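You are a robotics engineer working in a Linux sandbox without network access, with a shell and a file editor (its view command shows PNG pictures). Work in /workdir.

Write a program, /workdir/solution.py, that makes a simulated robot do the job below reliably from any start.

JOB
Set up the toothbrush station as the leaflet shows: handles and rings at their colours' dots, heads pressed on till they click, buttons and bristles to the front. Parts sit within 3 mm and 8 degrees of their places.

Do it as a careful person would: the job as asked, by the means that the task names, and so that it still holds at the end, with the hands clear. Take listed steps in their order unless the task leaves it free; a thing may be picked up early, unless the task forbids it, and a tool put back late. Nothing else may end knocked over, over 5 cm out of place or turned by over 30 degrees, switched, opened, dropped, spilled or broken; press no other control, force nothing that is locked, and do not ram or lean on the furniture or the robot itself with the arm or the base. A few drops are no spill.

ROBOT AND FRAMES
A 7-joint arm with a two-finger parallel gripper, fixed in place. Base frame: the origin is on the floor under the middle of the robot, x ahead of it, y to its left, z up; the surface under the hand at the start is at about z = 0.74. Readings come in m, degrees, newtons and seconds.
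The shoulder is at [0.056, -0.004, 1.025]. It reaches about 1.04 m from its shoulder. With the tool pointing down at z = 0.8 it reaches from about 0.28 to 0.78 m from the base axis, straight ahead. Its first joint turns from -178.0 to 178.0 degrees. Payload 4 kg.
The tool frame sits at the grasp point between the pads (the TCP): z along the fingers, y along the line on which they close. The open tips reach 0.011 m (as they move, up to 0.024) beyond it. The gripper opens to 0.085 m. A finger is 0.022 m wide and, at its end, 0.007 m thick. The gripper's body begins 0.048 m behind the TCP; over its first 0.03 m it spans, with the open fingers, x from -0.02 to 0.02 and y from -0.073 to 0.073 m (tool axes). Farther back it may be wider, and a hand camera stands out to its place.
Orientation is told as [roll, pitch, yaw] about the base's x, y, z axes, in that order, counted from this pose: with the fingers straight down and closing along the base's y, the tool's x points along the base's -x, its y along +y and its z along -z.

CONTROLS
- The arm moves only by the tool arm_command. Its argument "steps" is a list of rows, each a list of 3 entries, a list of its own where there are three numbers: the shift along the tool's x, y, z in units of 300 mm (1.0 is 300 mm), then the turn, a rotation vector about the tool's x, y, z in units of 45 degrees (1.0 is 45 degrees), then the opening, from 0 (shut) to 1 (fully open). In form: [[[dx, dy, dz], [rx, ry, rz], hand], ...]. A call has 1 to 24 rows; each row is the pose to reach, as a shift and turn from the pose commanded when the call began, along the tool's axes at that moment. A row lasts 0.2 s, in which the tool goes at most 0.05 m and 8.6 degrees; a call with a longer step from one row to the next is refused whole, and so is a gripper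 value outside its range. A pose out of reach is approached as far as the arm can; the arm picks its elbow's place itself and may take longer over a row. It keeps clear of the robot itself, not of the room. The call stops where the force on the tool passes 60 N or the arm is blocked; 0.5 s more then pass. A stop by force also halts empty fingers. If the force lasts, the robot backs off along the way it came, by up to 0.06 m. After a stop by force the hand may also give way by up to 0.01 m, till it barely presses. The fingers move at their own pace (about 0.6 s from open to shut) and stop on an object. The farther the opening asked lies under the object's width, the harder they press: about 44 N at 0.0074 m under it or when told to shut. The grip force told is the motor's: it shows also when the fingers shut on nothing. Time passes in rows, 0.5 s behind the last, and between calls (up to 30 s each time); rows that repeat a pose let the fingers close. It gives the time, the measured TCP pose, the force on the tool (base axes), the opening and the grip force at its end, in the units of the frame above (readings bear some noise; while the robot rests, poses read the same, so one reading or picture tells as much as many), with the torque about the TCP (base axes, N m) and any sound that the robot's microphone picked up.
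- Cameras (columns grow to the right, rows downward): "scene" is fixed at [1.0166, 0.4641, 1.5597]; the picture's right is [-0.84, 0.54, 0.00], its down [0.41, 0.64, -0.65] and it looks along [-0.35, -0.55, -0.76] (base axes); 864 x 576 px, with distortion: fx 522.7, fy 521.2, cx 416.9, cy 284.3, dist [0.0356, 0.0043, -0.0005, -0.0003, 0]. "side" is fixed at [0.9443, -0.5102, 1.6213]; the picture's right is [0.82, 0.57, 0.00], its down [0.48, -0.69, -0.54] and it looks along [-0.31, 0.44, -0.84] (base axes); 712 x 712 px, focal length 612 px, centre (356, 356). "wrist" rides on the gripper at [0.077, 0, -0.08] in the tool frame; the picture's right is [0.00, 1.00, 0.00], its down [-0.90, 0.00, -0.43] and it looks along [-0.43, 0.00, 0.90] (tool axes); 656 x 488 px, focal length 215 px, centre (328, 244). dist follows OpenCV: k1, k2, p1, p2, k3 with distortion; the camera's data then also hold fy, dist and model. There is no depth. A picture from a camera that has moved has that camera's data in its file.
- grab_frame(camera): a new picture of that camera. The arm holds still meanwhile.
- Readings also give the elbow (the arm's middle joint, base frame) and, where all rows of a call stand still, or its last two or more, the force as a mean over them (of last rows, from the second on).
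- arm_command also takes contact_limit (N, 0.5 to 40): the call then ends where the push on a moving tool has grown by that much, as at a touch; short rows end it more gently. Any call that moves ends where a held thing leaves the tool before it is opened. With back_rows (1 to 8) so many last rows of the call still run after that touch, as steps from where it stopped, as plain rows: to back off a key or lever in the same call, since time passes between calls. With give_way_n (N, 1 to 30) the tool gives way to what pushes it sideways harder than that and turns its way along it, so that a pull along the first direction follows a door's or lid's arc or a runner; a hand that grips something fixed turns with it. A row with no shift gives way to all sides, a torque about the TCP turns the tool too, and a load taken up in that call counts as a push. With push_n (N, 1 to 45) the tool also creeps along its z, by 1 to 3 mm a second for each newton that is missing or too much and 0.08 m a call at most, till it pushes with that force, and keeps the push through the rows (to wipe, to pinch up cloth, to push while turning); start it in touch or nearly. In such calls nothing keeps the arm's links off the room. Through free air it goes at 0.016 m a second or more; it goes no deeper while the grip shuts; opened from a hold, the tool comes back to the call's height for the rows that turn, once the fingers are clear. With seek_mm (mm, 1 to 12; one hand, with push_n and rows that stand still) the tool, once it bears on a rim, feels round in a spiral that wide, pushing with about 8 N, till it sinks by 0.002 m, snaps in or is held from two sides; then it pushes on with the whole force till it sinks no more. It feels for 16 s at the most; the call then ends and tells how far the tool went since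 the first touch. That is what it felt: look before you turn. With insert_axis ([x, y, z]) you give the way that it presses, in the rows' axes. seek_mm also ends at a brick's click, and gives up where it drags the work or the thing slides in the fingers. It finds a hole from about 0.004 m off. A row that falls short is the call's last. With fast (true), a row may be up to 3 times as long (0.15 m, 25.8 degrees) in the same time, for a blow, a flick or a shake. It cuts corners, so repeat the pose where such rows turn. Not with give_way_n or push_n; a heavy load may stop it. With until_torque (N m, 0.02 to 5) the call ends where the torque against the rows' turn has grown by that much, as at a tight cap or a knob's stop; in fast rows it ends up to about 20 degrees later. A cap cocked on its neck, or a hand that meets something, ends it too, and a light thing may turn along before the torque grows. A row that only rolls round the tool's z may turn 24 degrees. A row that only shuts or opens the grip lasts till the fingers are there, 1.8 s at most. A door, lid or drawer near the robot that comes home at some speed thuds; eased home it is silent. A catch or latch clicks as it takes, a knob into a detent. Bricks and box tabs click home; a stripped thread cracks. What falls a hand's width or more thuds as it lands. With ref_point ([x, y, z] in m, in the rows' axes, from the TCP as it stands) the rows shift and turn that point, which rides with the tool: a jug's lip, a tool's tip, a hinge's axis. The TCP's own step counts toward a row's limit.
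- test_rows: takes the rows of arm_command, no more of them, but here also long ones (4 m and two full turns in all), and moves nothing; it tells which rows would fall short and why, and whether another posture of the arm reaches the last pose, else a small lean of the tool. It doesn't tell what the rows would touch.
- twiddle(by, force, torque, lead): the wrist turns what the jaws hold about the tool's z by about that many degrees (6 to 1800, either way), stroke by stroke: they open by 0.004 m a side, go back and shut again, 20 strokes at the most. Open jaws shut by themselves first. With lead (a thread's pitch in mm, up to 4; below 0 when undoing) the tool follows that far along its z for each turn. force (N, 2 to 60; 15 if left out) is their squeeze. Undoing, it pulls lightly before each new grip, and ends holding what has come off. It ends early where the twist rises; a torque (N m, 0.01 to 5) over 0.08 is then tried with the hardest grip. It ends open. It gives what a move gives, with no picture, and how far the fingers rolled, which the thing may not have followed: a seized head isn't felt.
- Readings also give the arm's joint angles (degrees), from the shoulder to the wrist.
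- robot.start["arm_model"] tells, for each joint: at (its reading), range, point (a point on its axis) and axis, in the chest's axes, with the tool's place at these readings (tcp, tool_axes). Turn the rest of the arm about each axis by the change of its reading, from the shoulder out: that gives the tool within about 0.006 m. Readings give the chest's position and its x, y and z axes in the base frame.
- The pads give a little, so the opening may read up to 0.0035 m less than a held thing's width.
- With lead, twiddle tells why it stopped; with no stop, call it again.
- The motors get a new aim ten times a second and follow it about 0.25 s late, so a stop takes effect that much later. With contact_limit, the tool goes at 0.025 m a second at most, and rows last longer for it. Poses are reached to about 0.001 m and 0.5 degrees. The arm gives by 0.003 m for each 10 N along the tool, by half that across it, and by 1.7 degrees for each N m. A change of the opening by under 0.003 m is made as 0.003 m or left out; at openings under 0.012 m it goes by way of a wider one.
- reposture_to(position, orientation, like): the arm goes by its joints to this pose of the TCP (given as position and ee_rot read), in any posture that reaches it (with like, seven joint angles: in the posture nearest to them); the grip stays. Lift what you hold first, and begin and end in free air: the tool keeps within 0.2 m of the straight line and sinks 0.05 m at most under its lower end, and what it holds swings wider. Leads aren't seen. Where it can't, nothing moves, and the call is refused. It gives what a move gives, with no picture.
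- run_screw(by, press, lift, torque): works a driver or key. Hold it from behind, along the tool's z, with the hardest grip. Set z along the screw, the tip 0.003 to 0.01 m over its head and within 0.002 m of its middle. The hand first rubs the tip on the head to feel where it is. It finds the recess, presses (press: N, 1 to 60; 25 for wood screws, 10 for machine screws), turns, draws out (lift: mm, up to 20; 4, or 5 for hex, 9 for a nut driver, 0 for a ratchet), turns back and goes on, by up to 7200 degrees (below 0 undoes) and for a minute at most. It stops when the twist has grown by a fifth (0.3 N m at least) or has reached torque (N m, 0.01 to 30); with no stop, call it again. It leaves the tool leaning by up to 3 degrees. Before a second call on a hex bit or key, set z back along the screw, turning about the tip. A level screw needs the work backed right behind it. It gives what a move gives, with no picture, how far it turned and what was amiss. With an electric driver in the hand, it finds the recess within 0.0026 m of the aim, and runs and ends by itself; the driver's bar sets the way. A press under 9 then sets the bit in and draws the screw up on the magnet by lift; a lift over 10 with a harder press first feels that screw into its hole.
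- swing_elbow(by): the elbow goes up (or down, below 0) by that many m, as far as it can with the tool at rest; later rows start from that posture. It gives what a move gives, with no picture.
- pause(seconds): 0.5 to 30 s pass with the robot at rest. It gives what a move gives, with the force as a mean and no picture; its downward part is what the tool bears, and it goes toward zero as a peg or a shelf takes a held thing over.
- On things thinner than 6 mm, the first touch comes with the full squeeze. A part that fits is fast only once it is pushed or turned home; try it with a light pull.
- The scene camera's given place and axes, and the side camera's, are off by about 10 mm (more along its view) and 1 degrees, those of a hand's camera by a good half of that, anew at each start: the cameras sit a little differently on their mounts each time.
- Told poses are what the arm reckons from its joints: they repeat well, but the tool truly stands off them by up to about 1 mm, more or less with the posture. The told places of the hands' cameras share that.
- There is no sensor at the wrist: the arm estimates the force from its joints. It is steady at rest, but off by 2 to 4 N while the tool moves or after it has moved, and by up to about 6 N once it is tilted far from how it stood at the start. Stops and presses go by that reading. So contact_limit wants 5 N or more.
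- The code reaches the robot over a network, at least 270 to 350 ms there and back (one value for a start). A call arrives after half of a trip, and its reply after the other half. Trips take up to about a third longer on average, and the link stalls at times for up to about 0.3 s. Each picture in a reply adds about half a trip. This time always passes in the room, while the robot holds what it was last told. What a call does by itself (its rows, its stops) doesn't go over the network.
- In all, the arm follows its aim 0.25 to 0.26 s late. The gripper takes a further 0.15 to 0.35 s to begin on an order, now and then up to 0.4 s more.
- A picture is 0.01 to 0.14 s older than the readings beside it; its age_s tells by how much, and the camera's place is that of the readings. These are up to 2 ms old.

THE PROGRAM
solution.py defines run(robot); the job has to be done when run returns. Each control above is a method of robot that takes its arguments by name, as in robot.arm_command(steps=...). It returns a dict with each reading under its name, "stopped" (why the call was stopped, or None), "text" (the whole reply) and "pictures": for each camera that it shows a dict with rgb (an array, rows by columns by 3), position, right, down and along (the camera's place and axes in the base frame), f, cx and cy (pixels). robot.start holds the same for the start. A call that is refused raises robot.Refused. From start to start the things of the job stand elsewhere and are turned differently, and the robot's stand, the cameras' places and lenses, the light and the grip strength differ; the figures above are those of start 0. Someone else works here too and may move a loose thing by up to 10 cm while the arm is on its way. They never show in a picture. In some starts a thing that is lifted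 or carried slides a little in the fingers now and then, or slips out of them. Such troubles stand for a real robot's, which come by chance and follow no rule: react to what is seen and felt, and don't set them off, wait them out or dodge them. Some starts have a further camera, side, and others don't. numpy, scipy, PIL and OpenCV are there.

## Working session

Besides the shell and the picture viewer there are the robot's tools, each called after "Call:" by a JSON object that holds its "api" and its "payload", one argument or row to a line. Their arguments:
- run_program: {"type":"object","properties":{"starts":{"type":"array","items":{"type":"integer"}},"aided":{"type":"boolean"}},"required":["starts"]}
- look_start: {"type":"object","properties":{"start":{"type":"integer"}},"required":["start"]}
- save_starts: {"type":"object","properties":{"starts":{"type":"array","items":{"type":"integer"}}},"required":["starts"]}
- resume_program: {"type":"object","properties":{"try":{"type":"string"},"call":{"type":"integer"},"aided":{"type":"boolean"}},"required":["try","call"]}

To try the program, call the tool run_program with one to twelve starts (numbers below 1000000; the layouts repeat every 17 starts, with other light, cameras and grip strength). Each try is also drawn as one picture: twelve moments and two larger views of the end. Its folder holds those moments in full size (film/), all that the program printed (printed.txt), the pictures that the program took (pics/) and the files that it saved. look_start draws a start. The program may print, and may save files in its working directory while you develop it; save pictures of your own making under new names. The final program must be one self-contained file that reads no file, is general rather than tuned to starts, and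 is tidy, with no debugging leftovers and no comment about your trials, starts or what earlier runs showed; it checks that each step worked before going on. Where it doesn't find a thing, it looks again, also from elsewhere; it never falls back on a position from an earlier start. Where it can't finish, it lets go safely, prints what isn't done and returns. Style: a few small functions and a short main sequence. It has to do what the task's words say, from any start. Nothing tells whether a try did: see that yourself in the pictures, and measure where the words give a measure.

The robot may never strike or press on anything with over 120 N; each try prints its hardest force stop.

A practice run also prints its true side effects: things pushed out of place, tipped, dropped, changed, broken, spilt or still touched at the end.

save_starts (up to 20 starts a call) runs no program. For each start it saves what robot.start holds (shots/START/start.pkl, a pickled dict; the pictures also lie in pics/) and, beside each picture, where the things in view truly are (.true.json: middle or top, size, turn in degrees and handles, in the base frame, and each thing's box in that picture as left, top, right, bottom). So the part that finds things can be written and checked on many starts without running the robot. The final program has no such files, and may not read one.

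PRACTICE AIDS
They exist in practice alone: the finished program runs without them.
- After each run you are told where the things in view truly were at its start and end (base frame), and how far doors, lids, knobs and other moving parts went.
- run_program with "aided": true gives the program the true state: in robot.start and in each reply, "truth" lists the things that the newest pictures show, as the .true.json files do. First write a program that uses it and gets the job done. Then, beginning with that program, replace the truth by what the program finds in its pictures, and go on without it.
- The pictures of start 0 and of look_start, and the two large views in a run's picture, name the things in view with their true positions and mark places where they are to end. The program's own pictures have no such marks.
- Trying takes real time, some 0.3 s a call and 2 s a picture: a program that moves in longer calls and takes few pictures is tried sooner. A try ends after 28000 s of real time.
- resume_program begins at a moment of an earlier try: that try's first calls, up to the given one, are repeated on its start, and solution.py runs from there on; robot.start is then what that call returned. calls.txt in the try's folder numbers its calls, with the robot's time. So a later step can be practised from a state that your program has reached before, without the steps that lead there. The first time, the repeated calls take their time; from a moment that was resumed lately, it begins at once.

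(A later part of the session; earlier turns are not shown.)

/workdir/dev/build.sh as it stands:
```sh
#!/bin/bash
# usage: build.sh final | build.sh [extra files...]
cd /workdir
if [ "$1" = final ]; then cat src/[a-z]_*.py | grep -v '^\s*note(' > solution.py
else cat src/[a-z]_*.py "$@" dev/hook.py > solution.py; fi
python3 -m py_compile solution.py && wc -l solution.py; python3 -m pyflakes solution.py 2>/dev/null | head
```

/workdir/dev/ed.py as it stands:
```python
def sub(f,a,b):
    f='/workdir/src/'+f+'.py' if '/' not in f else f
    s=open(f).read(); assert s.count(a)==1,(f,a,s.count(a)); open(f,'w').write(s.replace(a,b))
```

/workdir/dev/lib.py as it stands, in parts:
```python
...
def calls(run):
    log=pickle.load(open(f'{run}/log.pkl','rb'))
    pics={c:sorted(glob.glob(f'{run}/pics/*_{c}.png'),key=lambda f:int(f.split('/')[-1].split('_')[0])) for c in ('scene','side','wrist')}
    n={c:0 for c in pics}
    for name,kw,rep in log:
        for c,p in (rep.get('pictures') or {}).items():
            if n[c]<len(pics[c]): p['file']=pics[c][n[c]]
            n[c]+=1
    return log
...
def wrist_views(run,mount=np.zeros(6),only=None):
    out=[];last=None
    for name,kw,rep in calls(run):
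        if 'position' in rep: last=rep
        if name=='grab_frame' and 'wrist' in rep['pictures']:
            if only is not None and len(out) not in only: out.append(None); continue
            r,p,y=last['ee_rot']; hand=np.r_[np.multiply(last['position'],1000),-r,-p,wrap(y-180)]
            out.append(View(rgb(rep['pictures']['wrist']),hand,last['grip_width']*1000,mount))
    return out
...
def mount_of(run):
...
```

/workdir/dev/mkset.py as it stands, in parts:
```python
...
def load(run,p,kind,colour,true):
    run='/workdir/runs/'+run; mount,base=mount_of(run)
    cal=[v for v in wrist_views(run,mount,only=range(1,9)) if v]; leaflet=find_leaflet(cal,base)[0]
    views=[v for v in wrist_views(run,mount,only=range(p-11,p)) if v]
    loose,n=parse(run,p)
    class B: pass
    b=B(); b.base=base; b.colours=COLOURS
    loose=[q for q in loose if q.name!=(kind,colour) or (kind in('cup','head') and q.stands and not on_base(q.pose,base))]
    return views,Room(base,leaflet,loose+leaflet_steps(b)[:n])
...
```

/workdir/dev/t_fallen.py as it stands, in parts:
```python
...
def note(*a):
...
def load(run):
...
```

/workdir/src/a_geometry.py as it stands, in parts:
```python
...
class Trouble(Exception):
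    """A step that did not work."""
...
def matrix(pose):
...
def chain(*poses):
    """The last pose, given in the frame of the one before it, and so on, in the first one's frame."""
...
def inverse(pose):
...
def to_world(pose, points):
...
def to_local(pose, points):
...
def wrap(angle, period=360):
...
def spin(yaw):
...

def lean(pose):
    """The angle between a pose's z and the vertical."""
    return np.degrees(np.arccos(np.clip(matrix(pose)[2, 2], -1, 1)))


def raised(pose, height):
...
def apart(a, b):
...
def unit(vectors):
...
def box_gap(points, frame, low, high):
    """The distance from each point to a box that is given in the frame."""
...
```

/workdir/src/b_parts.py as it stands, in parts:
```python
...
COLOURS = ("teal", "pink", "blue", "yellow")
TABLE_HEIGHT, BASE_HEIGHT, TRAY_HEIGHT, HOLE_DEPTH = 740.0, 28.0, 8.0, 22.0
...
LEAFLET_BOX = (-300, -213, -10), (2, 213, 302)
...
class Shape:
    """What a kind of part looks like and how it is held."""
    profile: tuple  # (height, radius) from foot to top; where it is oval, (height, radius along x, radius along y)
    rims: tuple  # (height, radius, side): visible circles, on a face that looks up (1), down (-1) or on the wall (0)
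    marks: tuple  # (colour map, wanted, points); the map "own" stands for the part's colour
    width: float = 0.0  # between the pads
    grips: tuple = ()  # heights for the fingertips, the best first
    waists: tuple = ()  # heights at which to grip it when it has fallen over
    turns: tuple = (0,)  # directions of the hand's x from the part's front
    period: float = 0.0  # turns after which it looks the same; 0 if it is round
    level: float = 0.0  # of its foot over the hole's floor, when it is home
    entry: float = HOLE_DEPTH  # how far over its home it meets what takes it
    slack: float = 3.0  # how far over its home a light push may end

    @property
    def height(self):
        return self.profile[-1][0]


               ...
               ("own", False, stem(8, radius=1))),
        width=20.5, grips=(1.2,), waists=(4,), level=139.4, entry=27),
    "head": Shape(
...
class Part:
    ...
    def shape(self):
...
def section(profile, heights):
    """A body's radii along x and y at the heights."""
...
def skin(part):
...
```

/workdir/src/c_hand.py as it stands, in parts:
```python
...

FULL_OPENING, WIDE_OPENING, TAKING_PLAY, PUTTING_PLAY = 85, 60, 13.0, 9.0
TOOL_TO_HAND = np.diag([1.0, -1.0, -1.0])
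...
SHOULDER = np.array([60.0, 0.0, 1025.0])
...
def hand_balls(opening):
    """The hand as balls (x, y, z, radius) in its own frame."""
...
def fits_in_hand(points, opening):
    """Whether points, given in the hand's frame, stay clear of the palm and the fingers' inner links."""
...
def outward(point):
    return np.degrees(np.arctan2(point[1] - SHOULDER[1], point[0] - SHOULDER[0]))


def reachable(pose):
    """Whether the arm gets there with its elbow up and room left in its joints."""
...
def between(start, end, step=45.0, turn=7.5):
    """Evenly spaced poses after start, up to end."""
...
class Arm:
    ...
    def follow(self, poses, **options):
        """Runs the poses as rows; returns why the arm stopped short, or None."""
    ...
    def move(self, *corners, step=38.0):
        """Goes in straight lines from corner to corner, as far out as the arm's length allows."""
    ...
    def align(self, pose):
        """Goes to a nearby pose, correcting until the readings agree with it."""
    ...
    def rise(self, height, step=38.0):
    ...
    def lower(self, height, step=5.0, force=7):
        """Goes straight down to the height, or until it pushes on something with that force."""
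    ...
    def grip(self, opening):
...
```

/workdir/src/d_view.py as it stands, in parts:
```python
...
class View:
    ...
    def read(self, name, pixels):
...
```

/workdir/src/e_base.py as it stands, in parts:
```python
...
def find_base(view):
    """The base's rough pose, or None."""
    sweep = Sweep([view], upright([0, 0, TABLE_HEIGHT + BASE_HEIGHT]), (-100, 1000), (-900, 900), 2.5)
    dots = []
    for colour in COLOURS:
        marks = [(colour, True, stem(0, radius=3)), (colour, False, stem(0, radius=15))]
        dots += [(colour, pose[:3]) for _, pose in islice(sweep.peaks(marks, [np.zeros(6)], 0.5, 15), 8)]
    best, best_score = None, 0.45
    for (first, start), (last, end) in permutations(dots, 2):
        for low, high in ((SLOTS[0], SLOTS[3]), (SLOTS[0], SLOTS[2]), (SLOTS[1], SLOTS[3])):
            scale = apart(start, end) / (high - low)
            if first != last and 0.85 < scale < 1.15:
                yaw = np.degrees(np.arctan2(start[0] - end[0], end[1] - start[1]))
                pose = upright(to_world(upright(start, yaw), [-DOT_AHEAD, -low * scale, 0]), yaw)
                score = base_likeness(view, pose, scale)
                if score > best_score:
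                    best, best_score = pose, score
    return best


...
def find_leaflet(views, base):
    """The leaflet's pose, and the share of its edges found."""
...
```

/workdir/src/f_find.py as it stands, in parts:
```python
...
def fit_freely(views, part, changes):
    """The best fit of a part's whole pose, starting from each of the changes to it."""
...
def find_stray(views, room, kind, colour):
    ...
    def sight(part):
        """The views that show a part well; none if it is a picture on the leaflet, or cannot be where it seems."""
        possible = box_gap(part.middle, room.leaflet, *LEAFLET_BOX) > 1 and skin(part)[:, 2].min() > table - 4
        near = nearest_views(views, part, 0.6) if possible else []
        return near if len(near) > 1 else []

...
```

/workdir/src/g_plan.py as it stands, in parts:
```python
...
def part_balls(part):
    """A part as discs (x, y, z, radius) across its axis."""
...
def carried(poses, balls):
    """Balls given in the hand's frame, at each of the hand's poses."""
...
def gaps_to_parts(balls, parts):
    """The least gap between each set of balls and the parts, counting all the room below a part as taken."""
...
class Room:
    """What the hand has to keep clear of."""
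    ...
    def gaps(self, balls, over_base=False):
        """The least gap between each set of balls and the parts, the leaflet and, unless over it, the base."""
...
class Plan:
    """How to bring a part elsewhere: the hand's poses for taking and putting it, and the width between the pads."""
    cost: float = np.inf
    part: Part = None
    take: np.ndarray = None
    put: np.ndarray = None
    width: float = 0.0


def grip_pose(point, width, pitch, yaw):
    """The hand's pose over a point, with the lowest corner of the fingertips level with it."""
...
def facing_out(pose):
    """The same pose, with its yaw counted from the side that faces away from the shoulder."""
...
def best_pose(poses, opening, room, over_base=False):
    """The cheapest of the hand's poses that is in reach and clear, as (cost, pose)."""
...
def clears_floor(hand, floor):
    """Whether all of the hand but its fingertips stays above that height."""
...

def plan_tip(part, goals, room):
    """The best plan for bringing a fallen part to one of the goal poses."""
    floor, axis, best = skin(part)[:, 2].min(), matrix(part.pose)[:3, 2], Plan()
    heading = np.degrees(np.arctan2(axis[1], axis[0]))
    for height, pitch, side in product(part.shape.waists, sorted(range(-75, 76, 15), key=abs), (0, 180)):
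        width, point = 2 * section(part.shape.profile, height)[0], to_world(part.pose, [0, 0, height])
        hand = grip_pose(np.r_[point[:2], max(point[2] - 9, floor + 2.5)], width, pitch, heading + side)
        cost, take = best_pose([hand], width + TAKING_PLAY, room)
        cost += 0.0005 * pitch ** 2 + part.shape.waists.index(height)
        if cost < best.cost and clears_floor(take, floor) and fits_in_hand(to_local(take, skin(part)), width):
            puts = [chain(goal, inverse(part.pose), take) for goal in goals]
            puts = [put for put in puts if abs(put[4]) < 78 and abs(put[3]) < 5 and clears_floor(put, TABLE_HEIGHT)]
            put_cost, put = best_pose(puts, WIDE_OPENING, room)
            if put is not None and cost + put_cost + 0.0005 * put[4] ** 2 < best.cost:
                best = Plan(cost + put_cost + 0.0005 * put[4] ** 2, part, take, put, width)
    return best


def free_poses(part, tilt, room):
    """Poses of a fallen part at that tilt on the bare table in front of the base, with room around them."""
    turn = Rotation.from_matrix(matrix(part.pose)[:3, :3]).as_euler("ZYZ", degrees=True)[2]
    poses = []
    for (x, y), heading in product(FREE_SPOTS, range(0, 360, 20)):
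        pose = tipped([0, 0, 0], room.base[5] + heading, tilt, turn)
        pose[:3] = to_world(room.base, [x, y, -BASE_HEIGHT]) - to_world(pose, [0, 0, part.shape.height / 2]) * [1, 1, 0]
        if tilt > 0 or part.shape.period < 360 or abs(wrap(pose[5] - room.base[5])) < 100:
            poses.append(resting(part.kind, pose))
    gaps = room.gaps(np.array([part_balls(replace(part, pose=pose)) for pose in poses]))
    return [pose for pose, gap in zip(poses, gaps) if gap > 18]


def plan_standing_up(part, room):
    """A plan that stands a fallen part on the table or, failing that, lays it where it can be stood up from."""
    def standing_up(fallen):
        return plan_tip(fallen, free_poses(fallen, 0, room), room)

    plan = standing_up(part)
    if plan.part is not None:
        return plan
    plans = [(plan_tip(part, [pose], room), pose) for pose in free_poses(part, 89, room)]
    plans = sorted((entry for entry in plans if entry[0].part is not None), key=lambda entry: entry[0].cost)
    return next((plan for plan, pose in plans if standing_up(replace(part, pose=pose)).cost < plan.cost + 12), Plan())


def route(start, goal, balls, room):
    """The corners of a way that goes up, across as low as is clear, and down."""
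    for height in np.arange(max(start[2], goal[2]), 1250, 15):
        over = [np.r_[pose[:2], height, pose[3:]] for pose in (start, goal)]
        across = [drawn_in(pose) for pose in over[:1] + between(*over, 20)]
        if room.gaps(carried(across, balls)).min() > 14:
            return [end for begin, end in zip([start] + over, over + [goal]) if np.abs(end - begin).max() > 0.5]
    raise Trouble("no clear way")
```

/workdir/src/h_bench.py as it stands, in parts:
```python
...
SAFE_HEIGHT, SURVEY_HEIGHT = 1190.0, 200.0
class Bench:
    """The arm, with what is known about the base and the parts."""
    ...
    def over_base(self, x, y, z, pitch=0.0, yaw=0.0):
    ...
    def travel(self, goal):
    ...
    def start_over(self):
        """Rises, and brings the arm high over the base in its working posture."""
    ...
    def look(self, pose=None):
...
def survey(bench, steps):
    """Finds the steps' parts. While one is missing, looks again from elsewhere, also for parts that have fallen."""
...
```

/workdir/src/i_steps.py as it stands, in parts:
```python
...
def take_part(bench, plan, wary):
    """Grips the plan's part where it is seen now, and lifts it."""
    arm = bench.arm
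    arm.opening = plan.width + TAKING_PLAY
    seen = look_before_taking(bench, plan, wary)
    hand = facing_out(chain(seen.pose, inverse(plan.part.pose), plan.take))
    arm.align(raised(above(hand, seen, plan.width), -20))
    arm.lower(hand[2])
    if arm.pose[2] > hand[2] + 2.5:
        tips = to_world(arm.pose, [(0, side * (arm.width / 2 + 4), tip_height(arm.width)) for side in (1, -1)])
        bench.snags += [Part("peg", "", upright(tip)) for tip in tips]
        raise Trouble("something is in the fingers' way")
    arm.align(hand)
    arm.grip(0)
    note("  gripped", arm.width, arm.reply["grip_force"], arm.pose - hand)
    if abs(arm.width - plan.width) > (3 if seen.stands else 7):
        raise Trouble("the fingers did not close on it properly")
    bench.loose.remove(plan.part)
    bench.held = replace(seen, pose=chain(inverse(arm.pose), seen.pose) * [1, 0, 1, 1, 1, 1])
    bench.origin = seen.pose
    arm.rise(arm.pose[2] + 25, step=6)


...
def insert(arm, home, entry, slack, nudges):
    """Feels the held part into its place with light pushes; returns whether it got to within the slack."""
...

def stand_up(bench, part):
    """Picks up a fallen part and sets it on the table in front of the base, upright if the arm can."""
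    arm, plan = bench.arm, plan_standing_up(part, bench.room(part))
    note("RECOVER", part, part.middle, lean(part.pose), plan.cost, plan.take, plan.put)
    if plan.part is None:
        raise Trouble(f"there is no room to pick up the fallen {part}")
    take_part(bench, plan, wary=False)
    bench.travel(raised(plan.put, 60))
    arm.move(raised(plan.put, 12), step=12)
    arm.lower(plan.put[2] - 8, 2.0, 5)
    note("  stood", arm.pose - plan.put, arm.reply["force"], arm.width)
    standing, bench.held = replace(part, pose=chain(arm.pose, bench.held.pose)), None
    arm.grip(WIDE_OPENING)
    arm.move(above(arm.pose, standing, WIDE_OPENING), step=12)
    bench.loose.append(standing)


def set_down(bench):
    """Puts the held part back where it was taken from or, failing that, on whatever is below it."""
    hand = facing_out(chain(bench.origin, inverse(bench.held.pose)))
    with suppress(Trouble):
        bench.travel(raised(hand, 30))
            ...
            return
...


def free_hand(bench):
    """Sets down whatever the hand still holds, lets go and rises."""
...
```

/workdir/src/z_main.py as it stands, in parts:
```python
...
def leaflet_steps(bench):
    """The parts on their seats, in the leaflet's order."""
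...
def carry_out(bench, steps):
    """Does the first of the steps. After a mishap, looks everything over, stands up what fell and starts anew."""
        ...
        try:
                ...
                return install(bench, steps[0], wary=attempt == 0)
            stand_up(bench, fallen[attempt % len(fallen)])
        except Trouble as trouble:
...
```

View /workdir/v/a.png

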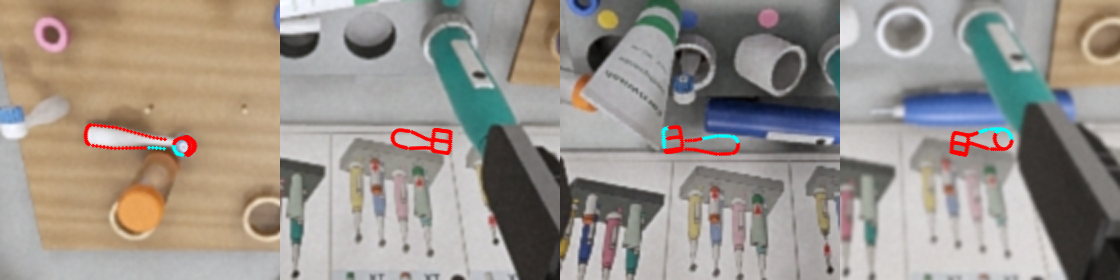

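```bash
cd /workdir; python3 - <<'E'
import sys; sys.path.insert(0,'dev')
from ed import sub
sub('f_find','''        possible = box_gap(part.middle, room.leaflet, *LEAFLET_BOX) > 1 and skin(part)[:, 2].min() > table - 4
''','''        axis = to_world(part.pose, [[0, 0, 0], [0, 0, part.shape.height]])
        possible = box_gap(axis, room.leaflet, *LEAFLET_BOX).min() > 0 and skin(part)[:, 2].min() > table - 4
''')
E
cd dev; cat > t_case.py <<'E'
from lib import *
import time
def case(i):
    base,leaflet,parts,r=pickle.load(open(f'case{i}.pkl','rb'))
    return Part(*r[0]),Room(base,leaflet,[Part(*p) for p in parts])
if __name__=='__main__':
  for i in sys.argv[1:]:
    part,room=case(i); t=time.time(); p=plan_standing_up(part,room)
    print(i,part,to_local(room.base,part.middle).round(),round(lean(part.pose)),round(p.cost,1),p.take is not None and (p.take.round(),p.put.round(),'goal tilt',round(lean(chain(p.put,inverse(p.take),part.pose)))),round(time.time()-t),'s')
E
python3 t_case.py 5 6 7 8 9 10 12 14 16 19 20 21 | sed 's/array//g; s/  */ /g'; python3 - <<'E'
from t_case import *
part,room=case(10)
floor, axis = skin(part)[:, 2].min(), matrix(part.pose)[:3, 2]
heading = np.degrees(np.arctan2(axis[1], axis[0])); print(heading,floor,[(str(p),p.pose[:3].round()) for p in room.parts if apart(p.pose,part.pose)<120])
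for height,pitch,side in product((26,),(-45,-30,-15,0,15,30,45),(0,180)):
    width, point = 2 * section(part.shape.profile, height)[0], to_world(part.pose, [0, 0, height])
    hand = facing_out(grip_pose(np.r_[point[:2], max(point[2] - 9, floor + 2.5)], width, pitch, heading + side))
    b=carried([hand],hand_balls(round(width+13)))
    print(pitch,side,hand.round(),reachable(hand),room.gaps(b).round(1),gaps_to_parts(b,room.parts).round(1),clears_floor(hand,floor),fits_in_hand(to_local(hand, skin(part)), width))
E
```

```text
5 timer [ 35. 123. 10.] 119 2.8 (([627., 102., 794., 0., -30., -90.]), ([748., -30., 771., 0., 0., 40.]), 'goal tilt', 89) 15 s
6 timer [151. 5. -16.] 90 5.2 (([ 741., -27., 769., 0., 15., -140.]), ([ 735., -111., 786., -0., -75., 40.]), 'goal tilt', 0) 0 s
7 blue handle [ -38. -185. 62.] 12 1.8 (([ 552., -162., 867., 0., -15., -52.]), ([725., 20., 858., -0., -3., 0.]), 'goal tilt', 0) 0 s
8 pink handle [ 110. -177. -7.] 92 6.6 (([ 692., -179., 780., 0., 30., 63.]), ([735., -62., 797., 0., -62., 40.]), 'goal tilt', 0) 0 s
9 yellow handle [-48. 43. -16.] 91 inf False 9 s
10 cup [ 3. -30. 9.] 37 5.9 (([ 551., -111., 799., 0., 15., -20.]), ([690., -9., 779., -0., -22., -0.]), 'goal tilt', 0) 0 s
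12 blue handle [-97. 73. -13.] 90 inf False 7 s
14 blue handle [ -95. -136. -13.] 91 inf False 7 s
16 pink ring [129. 387. -10.] 89 3.9 (([663., 505., 778., 0., -30., 22.]), ([697., 58., 769., -0., -30., -80.]), 'goal tilt', 89) 6 s
19 pink ring [154. -66. -19.] 88 4.0 (([699., 42., 767., 0., 45., -81.]), ([701., 174., 758., -0., -43., 100.]), 'goal tilt', 0) 0 s
20 tube [ 32. 303. -5.] 87 0.9 (([553., 417., 777., 0., 0., 20.]), ([687., 103., 771., -0., 2., 60.]), 'goal tilt', 89) 3 s
21 tube [144. 9. -16.] 95 1.2 (([675., 112., 770., 0., 0., 58.]), ([686., 101., 769., 0., -6., 60.]), 'goal tilt', 89) 5 s
-20.426841960330865 751.1792568745354 [('cup', array([ 543., -163.,  745.]))]
-45 0 [ 539. -107.  798.    0.  -45.  -20.] False [-4.4] [3.9] True True
-45 180 [ 562. -115.  798.    0.  -45.  160.] False [1.1] [1.1] True True
-30 0 [ 544. -109.  799.    0.  -30.  -20.] False [2.5] [2.5] True True
-30 180 [ 556. -113.  799.    0.  -30.  160.] False [1.3] [1.3] True True
-15 0 [ 549. -111.  799.    0.  -15.  -20.] True [1.] [1.] True True
-15 180 [ 551. -111.  799.    0.  -15.  160.] False [1.3] [1.3] True True
0 0 [ 550. -111.  797.    0.    0.  -20.] True [0.4] [0.4] True True
0 180 [ 550. -111.  797.    0.    0.  160.] False [0.4] [0.4] True True
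15 0 [ 551. -111.  799.    0.   15.  -20.] True [1.3] [1.3] True True
15 180 [ 549. -111.  799.    0.   15.  160.] False [1.] [1.] True True
30 0 [ 556. -113.  799.    0.   30.  -20.] True [1.3] [1.3] True True
30 180 [ 544. -109.  799.    0.   30.  160.] False [2.5] [2.5] True True
45 0 [ 562. -115.  798.    0.   45.  -20.] False [1.1] [1.1] True True
45 180 [ 539. -107.  798.    0.   45.  160.] False [-4.4] [3.9] True True
```

```bash
cd /workdir; python3 - <<'E'
import sys; sys.path.insert(0,'dev')
from ed import sub
sub('b_parts','''    turns: tuple = (0,)''','''    sway: float = 0.0  # a tilt from which it settles on its foot by itself
    turns: tuple = (0,)''')
sub('b_parts','waists=(4,), level','waists=(4,), sway=40, level')
sub('c_hand','FULL_OPENING, WIDE_OPENING, TAKING_PLAY, PUTTING_PLAY = 85, 60, 13.0, 9.0','FULL_OPENING, WIDE_OPENING, SLIT, TAKING_PLAY, PUTTING_PLAY = 85, 60, 2, 13.0, 9.0')
sub('g_plan','''    """How to bring a part elsewhere: the hand's poses for taking and putting it, and the width between the pads."""
''','''    """How to bring a part elsewhere: the hand's poses for taking and putting it, and the fingers' width and play."""
''')
sub('g_plan','''    width: float = 0.0
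''','''    width: float = 0.0
    play: float = TAKING_PLAY
''')
s=open('src/g_plan.py').read()
a=s.index('def plan_tip'); b=s.index('def free_poses')
s=s[:a]+'''def plan_tip(part, goals, room):
    """The best plan for bringing a fallen part to one of the goal poses."""
    floor, best = skin(part)[:, 2].min(), Plan()
    pitches, fits = sorted(range(-70, 71, 10), key=abs), ((TAKING_PLAY, 9, 0), (7, 9, 2), (7, 5, 4))
    for (play, depth, fit_cost), height, pitch, side in product(fits, part.shape.waists, pitches, (0, 180)):
        width, point = 2 * section(part.shape.profile, height).max(), to_world(part.pose, [0, 0, height])
        point[2] = max(point[2] - depth, floor + 2.5)
        hand = grip_pose(point, width, pitch, bearing(matrix(part.pose)[:3, 2]) + side)
        cost, take = best_pose([hand], width + play, room)
        cost += fit_cost + 0.0005 * pitch ** 2 + part.shape.waists.index(height)
        if cost < best.cost and clears_floor(take, floor) and fits_in_hand(to_local(take, skin(part)), width):
            puts = [chain(goal, inverse(part.pose), take) for goal in goals]
            puts = [put for put in puts if abs(put[4]) < 78 and abs(put[3]) < 5 and clears_floor(put, TABLE_HEIGHT)]
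            put_cost, put = best_pose(puts, WIDE_OPENING, room)
            if put is not None and cost + put_cost + 0.0005 * put[4] ** 2 < best.cost:
                best = Plan(cost + put_cost + 0.0005 * put[4] ** 2, part, take, put, width, play)
    return best


'''+s[b:]
a=s.index('def route')
s=s[:a]+'''def plan_rolling(part, room):
    """A plan for wiping over a lying part's top with the shut fingers, to roll it toward the side with more room."""
    across = unit(np.cross(matrix(part.pose)[:3, 2], [0, 0, 1]))
    way = max((across, -across), key=lambda way: room.gaps(part_balls(part)[None] + np.r_[12 * way, 0])[0])
    stroke = np.r_[22 * way, 0, 0, 0]
    tops = [to_world(part.pose, [0, 0, height]) + [0, 0, section(part.shape.profile, height)[0]]
            for height in part.shape.waists]
    starts = [grip_pose(top - 5 * way, SLIT, 0, bearing(way) + turn) for top in tops for turn in (0, 90, 180, 270)]
    cost, start = best_pose([pose for pose in starts if best_pose([pose + stroke], SLIT, room)[0] < 5], SLIT, room)
    return Plan(cost, part, start, start + stroke) if cost < np.inf and 75 < lean(part.pose) < 105 else Plan()


'''+s[a:]
open('src/g_plan.py','w').write(s)
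sub('g_plan','''        return plan_tip(fallen, free_poses(fallen, 0, room), room)
''','''        goals = [pose for tilt in {0, part.shape.sway} for pose in free_poses(fallen, tilt, room)]
        return plan_tip(fallen, goals, room)
''')
sub('a_geometry','''def lean(pose):''','''def bearing(vector):
    return np.degrees(np.arctan2(vector[1], vector[0]))


def lean(pose):''')
sub('c_hand','return np.degrees(np.arctan2(point[1] - SHOULDER[1], point[0] - SHOULDER[0]))','return bearing(point[:3] - SHOULDER)')
sub('e_base','yaw = np.degrees(np.arctan2(start[0] - end[0], end[1] - start[1]))','yaw = wrap(bearing(end - start) - 90)')
sub('i_steps','arm.opening = plan.width + TAKING_PLAY','arm.opening = plan.width + plan.play')
sub('i_steps','''def stand_up(bench, part):
    """Picks up a fallen part and sets it on the table in front of the base, upright if the arm can."""
    arm, plan = bench.arm, plan_standing_up(part, bench.room(part))
    note("RECOVER", part, part.middle, lean(part.pose), plan.cost, plan.take, plan.put)
    if plan.part is None:
        raise Trouble(f"there is no room to pick up the fallen {part}")
    take_part(bench, plan, wary=False)
''','''def roll_out(bench, plan):
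    """Rolls a lying part a little way under the fingertips."""
    arm = bench.arm
    arm.grip(SLIT)
    bench.travel(raised(plan.take, 15))
    arm.align(raised(plan.take, 6))
    arm.lower(plan.take[2] - 4, 1.5, 5)
    note("  touch", arm.pose - plan.take, arm.reply["force"], bool(arm.reply["stopped"]))
    arm.move(raised(plan.put, arm.pose[2] - plan.put[2] - 0.5), step=2)
    note("  rolled", arm.pose - plan.put, arm.reply["force"])
    arm.rise(arm.pose[2] + 20, step=6)


def stand_up(bench, plan):
    """Picks up a fallen part and sets it on the table in front of the base, upright if the arm can."""
    arm, part = bench.arm, plan.part
    take_part(bench, plan, wary=False)
''')
sub('i_steps','''def set_down(bench):''','''def rescue(bench, part):
    """Does the next thing that helps a fallen part back on its foot."""
    for planner, action in ((plan_standing_up, stand_up), (plan_rolling, roll_out)):
        plan = planner(part, bench.room(part))
        note("RECOVER", action.__name__, part, part.middle, lean(part.pose), plan.cost, plan.take, plan.put, plan.play)
        if plan.part is not None:
            return action(bench, plan)
    raise Trouble(f"there is no room to pick up the fallen {part}")


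def set_down(bench):''')
sub('z_main','stand_up(bench, fallen','rescue(bench, fallen')
sub('/workdir/dev/t_case.py',"p=plan_standing_up(part,room)","p=plan_standing_up(part,room)\n    if p.part is None: p=plan_rolling(part,room); print('  ROLL',end=' ')")
sub('/workdir/dev/t_case.py',"round(p.cost,1),","round(p.cost,1),p.play,")
E
cd dev;  (python3 t_case.py 5 6 7 8 9 10  > o1.txt & python3 t_case.py 12 14 16 19 20 21 > o2.txt; wait); cat o1.txt o2.txt | sed 's/array//g; s/  */ /g'
```

```text
5 timer [ 35. 123. 10.] 119 2.8 13.0 (([627., 102., 794., 0., -30., -90.]), ([748., -30., 771., 0., 0., 40.]), 'goal tilt', 89) 63 s
6 timer [151. 5. -16.] 90 4.9 13.0 (([ 740., -28., 769., 0., 20., -140.]), ([ 735., -111., 787., -0., -70., 40.]), 'goal tilt', 0) 1 s
7 blue handle [ -38. -185. 62.] 12 1.6 13.0 (([ 550., -158., 842., 0., -40., -52.]), ([741., 20., 834., -0., -28., 0.]), 'goal tilt', 0) 1 s
8 pink handle [ 110. -177. -7.] 92 6.6 13.0 (([ 692., -179., 780., 0., 30., 63.]), ([735., -62., 797., 0., -62., 40.]), 'goal tilt', 0) 2 s
 ROLL 9 yellow handle [-48. 43. -16.] 91 5.2 13.0 (([549., 81., 791., 0., 0., 91.]), ([527., 81., 791., 0., 0., 91.]), 'goal tilt', 91) 38 s
10 cup [ 3. -30. 9.] 37 4.0 7 (([ 552., -112., 799., 0., 20., -20.]), ([690., -9., 780., 0., -17., -0.]), 'goal tilt', 0) 0 s
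 ROLL 12 blue handle [-97. 73. -13.] 90 1.2 13.0 (([491., 12., 793., 0., 0., -0.]), ([513., 12., 793., 0., 0., -0.]), 'goal tilt', 90) 29 s
 ROLL 14 blue handle [ -95. -136. -13.] 91 2.1 13.0 (([ 316., -383., 793., 0., 0., -47.]), ([ 331., -399., 793., 0., 0., -47.]), 'goal tilt', 91) 32 s
16 pink ring [129. 387. -10.] 89 1.1 13.0 (([667., 507., 778., 0., -20., 22.]), ([670., 190., 769., -0., -20., 20.]), 'goal tilt', 89) 9 s
19 pink ring [154. -66. -19.] 88 1.7 13.0 (([698., 48., 769., 0., 30., -81.]), ([663., 188., 767., -0., -18., 20.]), 'goal tilt', 40) 1 s
20 tube [ 32. 303. -5.] 87 0.9 13.0 (([553., 417., 777., 0., 0., 20.]), ([688., 33., 770., -0., 2., 60.]), 'goal tilt', 89) 14 s
21 tube [144. 9. -16.] 95 5.3 13.0 (([676., 114., 772., 0., 20., 58.]), ([694., 174., 783., 0., -75., 80.]), 'goal tilt', 0) 1 s
```

```bash
cd /workdir; python3 - <<'E'
import sys; sys.path.insert(0,'dev')
from ed import sub
sub('b_parts','''    sway: float = 0.0  # a tilt from which it settles on its foot by itself
''','''    rests: tuple = (0,)  # tilts from which it settles upright by itself
''')
sub('b_parts','sway=40','rests=(0, 40, 140, 180)')
s=open('src/g_plan.py').read()
a=s.index('def plan_tip'); b=s.index('def free_poses')
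s=s[:a]+'''def fallen_grips(part, room):
    """The ways to take a fallen part across its axis, as plans that have no end yet, the best first."""
    floor, grips = skin(part)[:, 2].min(), []
    fits = (TAKING_PLAY, 9, 0), (7, 9, 2), (7, 5, 4)  # the fingers' play, their depth under the axis, and the cost
    for height, pitch, side in product(part.shape.waists, range(-70, 71, 10), (0, 180)):
        width, point = 2 * section(part.shape.profile, height).max(), to_world(part.pose, [0, 0, height])
        for play, depth, cost in fits:
            tips = np.r_[point[:2], max(point[2] - depth, floor + 2.5)]
            hand = grip_pose(tips, width, pitch, bearing(matrix(part.pose)[:3, 2]) + side)
            if clears_floor(hand, floor) and fits_in_hand(to_local(hand, skin(part)), width):
                take_cost, take = best_pose([hand], width + play, room)
                cost += take_cost + 0.0005 * pitch ** 2 + part.shape.waists.index(height)
                grips.append(Plan(cost, part, take, None, width, play))
    return sorted(grips, key=lambda grip: grip.cost)


def plan_tip(grips, goals, room):
    """The best plan for bringing a fallen part, with one of the grips, to one of the goal poses."""
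    best = Plan()
    for grip in grips:
        if grip.cost < best.cost:
            puts = [chain(goal, inverse(grip.part.pose), grip.take) for goal in goals]
            puts = [put for put in puts if abs(put[4]) < 78 and abs(put[3]) < 5 and clears_floor(put, TABLE_HEIGHT)]
            cost, put = best_pose(puts, WIDE_OPENING, room)
            if put is not None and grip.cost + cost + 0.0005 * put[4] ** 2 < best.cost:
                best = replace(grip, cost=grip.cost + cost + 0.0005 * put[4] ** 2, put=put)
    return best


'''+s[b:]
open('src/g_plan.py','w').write(s)
sub('g_plan','''        goals = [pose for tilt in {0, part.shape.sway} for pose in free_poses(fallen, tilt, room)]
        return plan_tip(fallen, goals, room)
''','''        goals = [pose for tilt in part.shape.rests for pose in free_poses(fallen, tilt, room)]
        return plan_tip(fallen_grips(fallen, room), goals, room)
''')
sub('g_plan','''    plans = [(plan_tip(part, [pose], room), pose) for pose in free_poses(part, 89, room)]
''','''    grips = fallen_grips(part, room)
    plans = [(plan_tip(grips, [pose], room), pose) for pose in free_poses(part, 89, room)]
''')
E
cd dev;  (python3 t_case.py 5 6 7 8 9 10  > o1.txt & python3 t_case.py 12 14 16 19 20 21 > o2.txt; wait); cat o1.txt o2.txt | sed 's/array//g; s/  */ /g'; cd ..; for s in 12 8 5 9 3; do grep -m1 ' base ' runs/017_start$s/log.txt; done; sed -n '260,264p' runs/017_start12/calls.txt | cut -c1-150; head -3 runs/017_start12/calls.txt | cut -c1-150
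```

```text
5 timer [ 35. 123. 10.] 119 2.8 13.0 (([627., 102., 794., 0., -30., -90.]), ([748., -30., 771., 0., 0., 40.]), 'goal tilt', 89) 23 s
6 timer [151. 5. -16.] 90 4.9 13.0 (([ 740., -28., 769., 0., 20., -140.]), ([ 735., -111., 787., -0., -70., 40.]), 'goal tilt', 0) 1 s
7 blue handle [ -38. -185. 62.] 12 1.6 13.0 (([ 550., -158., 842., 0., -40., -52.]), ([741., 20., 834., -0., -28., 0.]), 'goal tilt', 0) 0 s
8 pink handle [ 110. -177. -7.] 92 6.6 13.0 (([ 692., -179., 780., 0., 30., 63.]), ([735., -62., 797., 0., -62., 40.]), 'goal tilt', 0) 1 s
 ROLL 9 yellow handle [-48. 43. -16.] 91 5.2 13.0 (([549., 81., 791., 0., 0., 91.]), ([527., 81., 791., 0., 0., 91.]), 'goal tilt', 91) 2 s
10 cup [ 3. -30. 9.] 37 4.0 7 (([ 552., -112., 799., 0., 20., -20.]), ([690., -9., 780., 0., -17., -0.]), 'goal tilt', 0) 0 s
 ROLL 12 blue handle [-97. 73. -13.] 90 1.2 13.0 (([491., 12., 793., 0., 0., -0.]), ([513., 12., 793., 0., 0., -0.]), 'goal tilt', 90) 2 s
 ROLL 14 blue handle [ -95. -136. -13.] 91 2.1 13.0 (([ 316., -383., 793., 0., 0., -47.]), ([ 331., -399., 793., 0., 0., -47.]), 'goal tilt', 91) 2 s
16 pink ring [129. 387. -10.] 89 2.3 13.0 (([667., 507., 778., 0., -20., 22.]), ([701., 38., 764., -0., 31., -80.]), 'goal tilt', 140) 0 s
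19 pink ring [154. -66. -19.] 88 1.7 13.0 (([698., 48., 769., 0., 30., -81.]), ([663., 188., 767., -0., -18., 20.]), 'goal tilt', 40) 2 s
20 tube [ 32. 303. -5.] 87 0.9 13.0 (([553., 417., 777., 0., 0., 20.]), ([688., 33., 770., -0., 2., 60.]), 'goal tilt', 89) 7 s
21 tube [144. 9. -16.] 95 5.3 13.0 (([676., 114., 772., 0., 20., 58.]), ([694., 174., 783., 0., -75., 80.]), 'goal tilt', 0) 1 s
c24 p9 base [468.8 -369.7 767.7 0.0 0.0 -44.7] [2.5 -0.2 7.5 -0.3 -0.2 1.0] 0.99 ['teal', 'pink', 'blue', 'yellow']
c26 p9 base [593.3 -30.3 767.6 0.0 0.0 -0.0] [-7.4 -1.6 -3.3 0.0 0.2 0.2] 0.99 ['teal', 'pink', 'blue', 'yellow']
c26 p9 base [543.3 -79.1 767.0 0.0 0.0 -0.0] [6.2 2.8 -5.6 0.2 -0.1 0.7] 0.98 ['teal', 'pink', 'blue', 'yellow']
c24 p9 base [542.8 120.5 768.1 0.0 0.0 0.3] [-4.9 3.9 -4.2 -0.8 0.1 0.6] 0.99 ['teal', 'pink', 'blue', 'yellow']
c24 p9 base [592.9 19.3 768.6 0.0 0.0 0.1] [-1.1 6.8 -2.3 0.3 0.3 -0.3] 0.99 ['teal', 'pink', 'blue', 'yellow']
260 478.1 s arm_command
261 480.0 s arm_command
262 482.5 s arm_command
263 484.5 s pause
264 486.2 s arm_command
1 1.7 s arm_command
2 8.7 s reposture_to
3 10.0 s arm_command
```

```bash
cd /workdir/dev; cat > mkresume.py <<'E'
from lib import *
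T=[]
for a in sys.argv[1:]:
    run,c,n=a.split(':'); run='/workdir/runs/'+run; mount,base=mount_of(run)
    leaflet=find_leaflet([v for v in wrist_views(run,mount,only=range(1,9)) if v],base)[0]
    pos=pickle.load(open(run+'/log.pkl','rb'))[int(c)][2]['position']
    T.append((pos,base.tolist(),mount.tolist(),leaflet.round(1).tolist(),int(n)))
open('m_resume.py','w').write(f'''

TABLE = {T}
def run(robot):
    bench = Bench(robot)
    _, base, mount, leaflet, n = min(TABLE, key=lambda row: np.linalg.norm(np.subtract(row[0], robot.start['position'])))
    bench.base, bench.mount, bench.leaflet, bench.colours = np.array(base), np.array(mount), np.array(leaflet), list(COLOURS)
    steps = leaflet_steps(bench); bench.placed, steps = steps[:n], steps[n:]
    bench.arm.opening = 0; bench.origin = np.zeros(6)
    free_hand(bench); bench.start_over(); survey(bench, steps)
    try: carry_out(bench, steps)
    except Trouble as t: print('GAVE UP', t)
    bench.arm.rise(SAFE_HEIGHT)
''')
E
python3 mkresume.py 017_start12:262:6 017_start8:281:6 017_start5:99:1 017_start9:938:17 017_start9:358:9 017_start3:497:7 017_start0:929:16; cd ..; dev/build.sh dev/m_resume.py
```

```text
1549 solution.py
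```

Call:
{"api": "resume_program", "payload": {
  "try": "017_start12",
  "call": 262,
  "aided": true
}}

```text
start 12: the program ran to its end; ended at 2143 s after 709 calls; force stops 0; side effects: none; picture: runs/018_start12/film.png
truly, at the start (base frame, m): drip cup middle [0.233, -0.65, 0.766], turned 30.0 degrees; teal brush handle middle [0.267, -0.525, 0.829], turned 45.0 degrees; teal marker ring middle [0.727, -0.27, 0.752], turned 45.0 degrees; drip cup middle [0.318, -0.701, 0.766], turned -133.0 degrees; pink brush handle middle [0.176, -0.616, 0.829], turned 45.0 degrees; pink marker ring middle [0.817, -0.179, 0.752], turned 45.0 degrees; drip cup middle [0.384, -0.628, 0.766], turned 147.0 degrees; blue brush handle middle [0.312, -0.48, 0.829], turned 45.0 degrees; blue marker ring middle [0.661, -0.309, 0.752], turned -104.0 degrees; drip cup middle [0.432, -0.599, 0.766], turned -49.0 degrees; yellow brush handle middle [0.222, -0.571, 0.829], turned 45.0 degrees; yellow marker ring middle [0.755, -0.229, 0.752], turned 149.0 degrees; mint toothpaste tube middle [0.638, -0.14, 0.811], turned -50.0 degrees; sand timer middle [0.722, -0.112, 0.79], turned -152.0 degrees; brush head middle [0.627, -0.26, 0.784], turned 45.0 degrees; brush head middle [0.672, -0.215, 0.784], turned 45.0 degrees
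truly, at the end (base frame, m): drip cup middle [0.41, -0.429, 0.764], turned 102.0 degrees; teal brush handle middle [0.41, -0.43, 0.831], turned 45.0 degrees; teal marker ring middle [0.727, -0.27, 0.752], turned 45.0 degrees; drip cup middle [0.528, -0.311, 0.764], turned -63.0 degrees; pink brush handle middle [0.449, -0.39, 0.831], turned 45.0 degrees; pink marker ring middle [0.817, -0.179, 0.752], turned 45.0 degrees; drip cup middle [0.449, -0.39, 0.764], turned -109.0 degrees; blue brush handle middle [0.307, -0.398, 0.752], turned 132.0 degrees; blue marker ring middle [0.661, -0.309, 0.752], turned -104.0 degrees; drip cup middle [0.489, -0.35, 0.764], turned 1.0 degrees; yellow brush handle middle [0.222, -0.571, 0.829], turned 45.0 degrees; yellow marker ring middle [0.755, -0.229, 0.752], turned 149.0 degrees; mint toothpaste tube middle [0.638, -0.14, 0.811], turned -50.0 degrees; sand timer middle [0.722, -0.112, 0.79], turned -152.0 degrees; brush head middle [0.627, -0.26, 0.784], turned 45.0 degrees; brush head middle [0.672, -0.215, 0.784], turned 45.0 degrees
GAVE UP the blue handle could not be put in place
```

```bash
cd /workdir; grep -E 'RECOVER|touch|rolled|TROUBLE [^m]|stood|gripped' runs/018_start12/log.txt | cut -c1-170 | head -14; python3 - <<'E'
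import cv2,glob
f=sorted(glob.glob('runs/018_start12/pics/*_wrist.png'),key=lambda f:int(f.split('/')[-1].split('_')[0])); print(len(f))
import numpy as np
cv2.imwrite('v/a.png',np.hstack([cv2.resize(cv2.imread(f[i])[180:330,60:360],None,fx=2,fy=2,interpolation=cv2.INTER_CUBIC) for i in (-18,-7)]))
E
```

```text
c59 p22 RECOVER stand_up blue handle [306.2 -399.1 755.6] 91.04 inf None None 13.00
c59 p22 RECOVER roll_out blue handle [306.2 -399.1 755.6] 91.04 1.84 [316.6 -382.5 793.5 0.0 0.0 -46.8] [331.7 -398.5 793.5 0.0 0.0 -46.8] 13.00
c68 p22   touch [-0.2 0.5 -3.1 0.1 -0.1 0.3] [-0.2 0.0 1.2] False
c69 p22   rolled [-0.1 -0.3 -3.6 0.1 -0.1 -0.2] [-1.3 0.1 -0.3]
c153 p55 RECOVER stand_up blue handle [306.5 -399.1 755.2] 91.92 inf None None 13.00
c153 p55 RECOVER roll_out blue handle [306.5 -399.1 755.2] 91.92 1.94 [317.0 -382.5 792.8 0.0 0.0 -46.8] [332.0 -398.5 792.8 0.0 0.0 -46.8] 13.00
c162 p55   touch [0.7 0.2 -3.2 -0.0 -0.0 0.1] [-0.4 0.2 1.6] False
c163 p55   rolled [-0.9 0.7 -4.9 0.1 0.1 0.1] [-0.8 -0.3 -0.4]
c221 p77 RECOVER stand_up blue handle [305.6 -399.6 754.9] 90.31 inf None None 13.00
c221 p77 RECOVER roll_out blue handle [305.6 -399.6 754.9] 90.31 2.08 [316.1 -383.0 793.0 0.0 0.0 -47.1] [331.1 -399.1 793.0 0.0 0.0 -47.1] 13.00
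c226 p77   touch [0.2 0.1 -3.7 -0.0 0.1 -0.4] [-0.2 0.5 1.7] False
c227 p77   rolled [-0.5 -0.2 -4.7 -0.0 0.2 -0.0] [-1.8 -0.8 -0.6]
c286 p99 RECOVER stand_up blue handle [304.8 -398.1 752.5] 91.64 inf None None 13.00
c286 p99 RECOVER roll_out blue handle [304.8 -398.1 752.5] 91.64 6.03 [279.2 -416.4 791.8 0.0 0.0 -45.3] [294.7 -432.0 791.8 0.0 0.0 -45.3] 13.00
242
```

View /workdir/v/a.png

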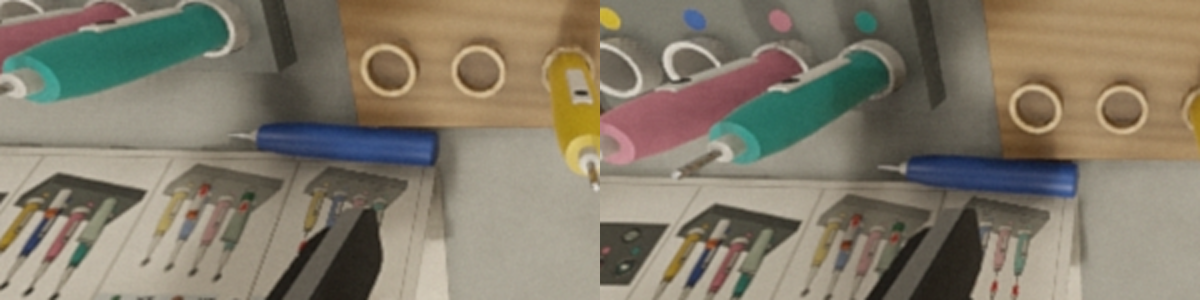

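```bash
cd /workdir/dev; python3 - <<'E'
from t_case import *
for i in (12,14,9):
    part,room=case(i); floor=skin(part)[:,2].min()
    print(i,'shaft',to_local(room.base,to_world(part.pose,[0,0,155])).round(1),'leaflet',to_local(room.base,room.leaflet[:3]).round(1),'floor',floor.round(1))
    for (play,depth),pitch in product(((7,5),(5,3)),(0,-20,20)):
      out=[]
      for side in (0,180):
        point=to_world(part.pose,[0,0,156]); hand=facing_out(grip_pose(point-[0,0,depth],4,pitch,bearing(matrix(part.pose)[:3,2])+side))
        b=carried([hand],hand_balls(4+play))
        out.append((bool(reachable(hand)),room.gaps(b).round(1)[0].item(),gaps_to_parts(b,room.parts).round(1)[0].item(),bool(fits_in_hand(to_local(hand,skin(part)),4))))
      print('  ',play,depth,pitch,out)
E
```

```text
12 shaft [-97.  147.1 -12.7] leaflet [-108.3  -27.6  -22.6] floor 739.7
   7 5 0 [(True, -3.5, inf, True), (True, -3.5, 131.8, True)]
   7 5 -20 [(True, -5.1, 54.8, True), (True, -6.0, inf, True)]
   7 5 20 [(True, -6.0, inf, True), (True, -5.1, 54.8, True)]
   5 3 0 [(True, -2.4, inf, True), (True, -2.4, 133.7, True)]
   5 3 -20 [(True, -4.1, 56.3, True), (True, -4.9, inf, True)]
   5 3 20 [(True, -4.9, inf, True), (True, -4.1, 56.3, True)]
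14 shaft [-92.5 -61.7 -14.2] leaflet [-103.9   -4.2  -22.6] floor 741.0
   7 5 0 [(True, -1.9, 18.0, True), (True, -1.9, 18.0, True)]
   7 5 -20 [(True, -4.8, 16.1, True), (True, -2.9, 14.3, True)]
   7 5 20 [(True, -2.9, 14.3, True), (True, -4.8, 16.1, True)]
   5 3 0 [(True, -0.9, 18.3, True), (True, -0.9, 18.3, True)]
   5 3 -20 [(True, -3.8, 16.4, True), (True, -1.9, 14.6, True)]
   5 3 20 [(True, -1.9, 14.6, True), (True, -3.8, 16.4, True)]
9 shaft [-49.  116.7 -16.5] leaflet [-104.5  -38.5  -22.6] floor 738.8
   7 5 0 [(True, -4.0, 12.6, True), (True, -4.0, 12.6, True)]
   7 5 -20 [(True, -4.0, 6.4, True), (True, -4.0, 19.2, True)]
   7 5 20 [(True, -4.0, 19.2, True), (True, -4.0, -1.8, True)]
   5 3 0 [(True, -3.1, 14.3, True), (True, -3.1, 14.3, True)]
   5 3 -20 [(True, -3.1, 8.4, True), (True, -2.5, 20.0, True)]
   5 3 20 [(True, -2.5, 20.0, True), (True, -3.1, -0.6, True)]
```

```bash
cd /workdir; python3 - <<'E'
import sys; sys.path.insert(0,'dev')
from ed import sub
sub('i_steps','''    arm.lower(plan.take[2] - 4, 1.5, 5)
''','''    arm.lower(plan.take[2] - 10, 1.5, 5)
''')
sub('i_steps','''    arm.move(raised(plan.put, arm.pose[2] - plan.put[2] - 0.5), step=2)
''','''    arm.follow(between(arm.pose, arm.pose + plan.put - plan.take, 1.5), push_n=6)
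''')
s=open('dev/m_resume.py').read()
s=s[:s.index('    free_hand(bench); bench.start_over()')]+'''    free_hand(bench); bench.start_over()
    part = Part('handle', 'blue', np.array(POSES[int(base[5] < -20)]))
    bench.loose = [Part(k, c, np.array(p)) for k, c, p in OTHERS[int(base[5] < -20)]] + [part]
    for _ in range(3):
        plan = plan_rolling(part, bench.room(part))
        if plan.part is None: break
        note('plan', plan.cost, plan.take, plan.put)
        roll_out(bench, plan)
        bench.arm.grip(85)
        x, y, _ = to_local(bench.base, part.middle)
        views = [bench.look(bench.over_base(-30, y + d, 200)) for d in (-70, 70)]
        part.pose = fit_freely(views, part, [spin(0)])[0].pose
        t = [t for t in robot.grab_frame(camera='wrist')['truth'] if t['name'] == 'blue brush handle']
        note('now', to_local(bench.base, part.middle), to_local(bench.base, np.multiply(t[0]['centre'], 1000)) if t else '', len([g for g in fallen_grips(part, bench.room(part)) if g.cost < 99]))
    bench.arm.rise(SAFE_HEIGHT)
'''
import pickle
C=[pickle.load(open(f'dev/case{i}.pkl','rb')) for i in (12,14)]
s+=f"POSES = {[c[3][0][2].tolist() for c in C]}\nOTHERS = {[[(k,col,p.round(1).tolist()) for k,col,p in c[2] if k=='handle' and col=='yellow'] for c in C]}\n"
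open('dev/m_roll.py','w').write(s)
E
dev/build.sh dev/m_roll.py
```

```text
1562 solution.py
```

Call:
{"api": "resume_program", "payload": {
  "try": "017_start12",
  "call": 262,
  "aided": true
}}

```text
start 12: the program ran to its end; ended at 580 s after 53 calls; force stops 0; side effects: none; picture: runs/019_start12/film.png
truly, at the start (base frame, m): drip cup middle [0.233, -0.65, 0.766], turned 30.0 degrees; teal brush handle middle [0.267, -0.525, 0.829], turned 45.0 degrees; teal marker ring middle [0.727, -0.27, 0.752], turned 45.0 degrees; drip cup middle [0.318, -0.701, 0.766], turned -133.0 degrees; pink brush handle middle [0.176, -0.616, 0.829], turned 45.0 degrees; pink marker ring middle [0.817, -0.179, 0.752], turned 45.0 degrees; drip cup middle [0.384, -0.628, 0.766], turned 147.0 degrees; blue brush handle middle [0.312, -0.48, 0.829], turned 45.0 degrees; blue marker ring middle [0.661, -0.309, 0.752], turned -104.0 degrees; drip cup middle [0.432, -0.599, 0.766], turned -49.0 degrees; yellow brush handle middle [0.222, -0.571, 0.829], turned 45.0 degrees; yellow marker ring middle [0.755, -0.229, 0.752], turned 149.0 degrees; mint toothpaste tube middle [0.638, -0.14, 0.811], turned -50.0 degrees; sand timer middle [0.722, -0.112, 0.79], turned -152.0 degrees; brush head middle [0.627, -0.26, 0.784], turned 45.0 degrees; brush head middle [0.672, -0.215, 0.784], turned 45.0 degrees
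truly, at the end (base frame, m): drip cup middle [0.41, -0.429, 0.764], turned 102.0 degrees; teal brush handle middle [0.41, -0.43, 0.831], turned 45.0 degrees; teal marker ring middle [0.727, -0.27, 0.752], turned 45.0 degrees; drip cup middle [0.528, -0.311, 0.764], turned -63.0 degrees; pink brush handle middle [0.449, -0.39, 0.831], turned 45.0 degrees; pink marker ring middle [0.817, -0.179, 0.752], turned 45.0 degrees; drip cup middle [0.449, -0.39, 0.764], turned -109.0 degrees; blue brush handle middle [0.304, -0.397, 0.752], turned 136.0 degrees; blue marker ring middle [0.661, -0.309, 0.752], turned -104.0 degrees; drip cup middle [0.489, -0.35, 0.764], turned 1.0 degrees; yellow brush handle middle [0.222, -0.571, 0.829], turned 45.0 degrees; yellow marker ring middle [0.755, -0.229, 0.752], turned 149.0 degrees; mint toothpaste tube middle [0.638, -0.14, 0.811], turned -50.0 degrees; sand timer middle [0.722, -0.112, 0.79], turned -152.0 degrees; brush head middle [0.627, -0.26, 0.784], turned 45.0 degrees; brush head middle [0.672, -0.215, 0.784], turned 45.0 degrees
```

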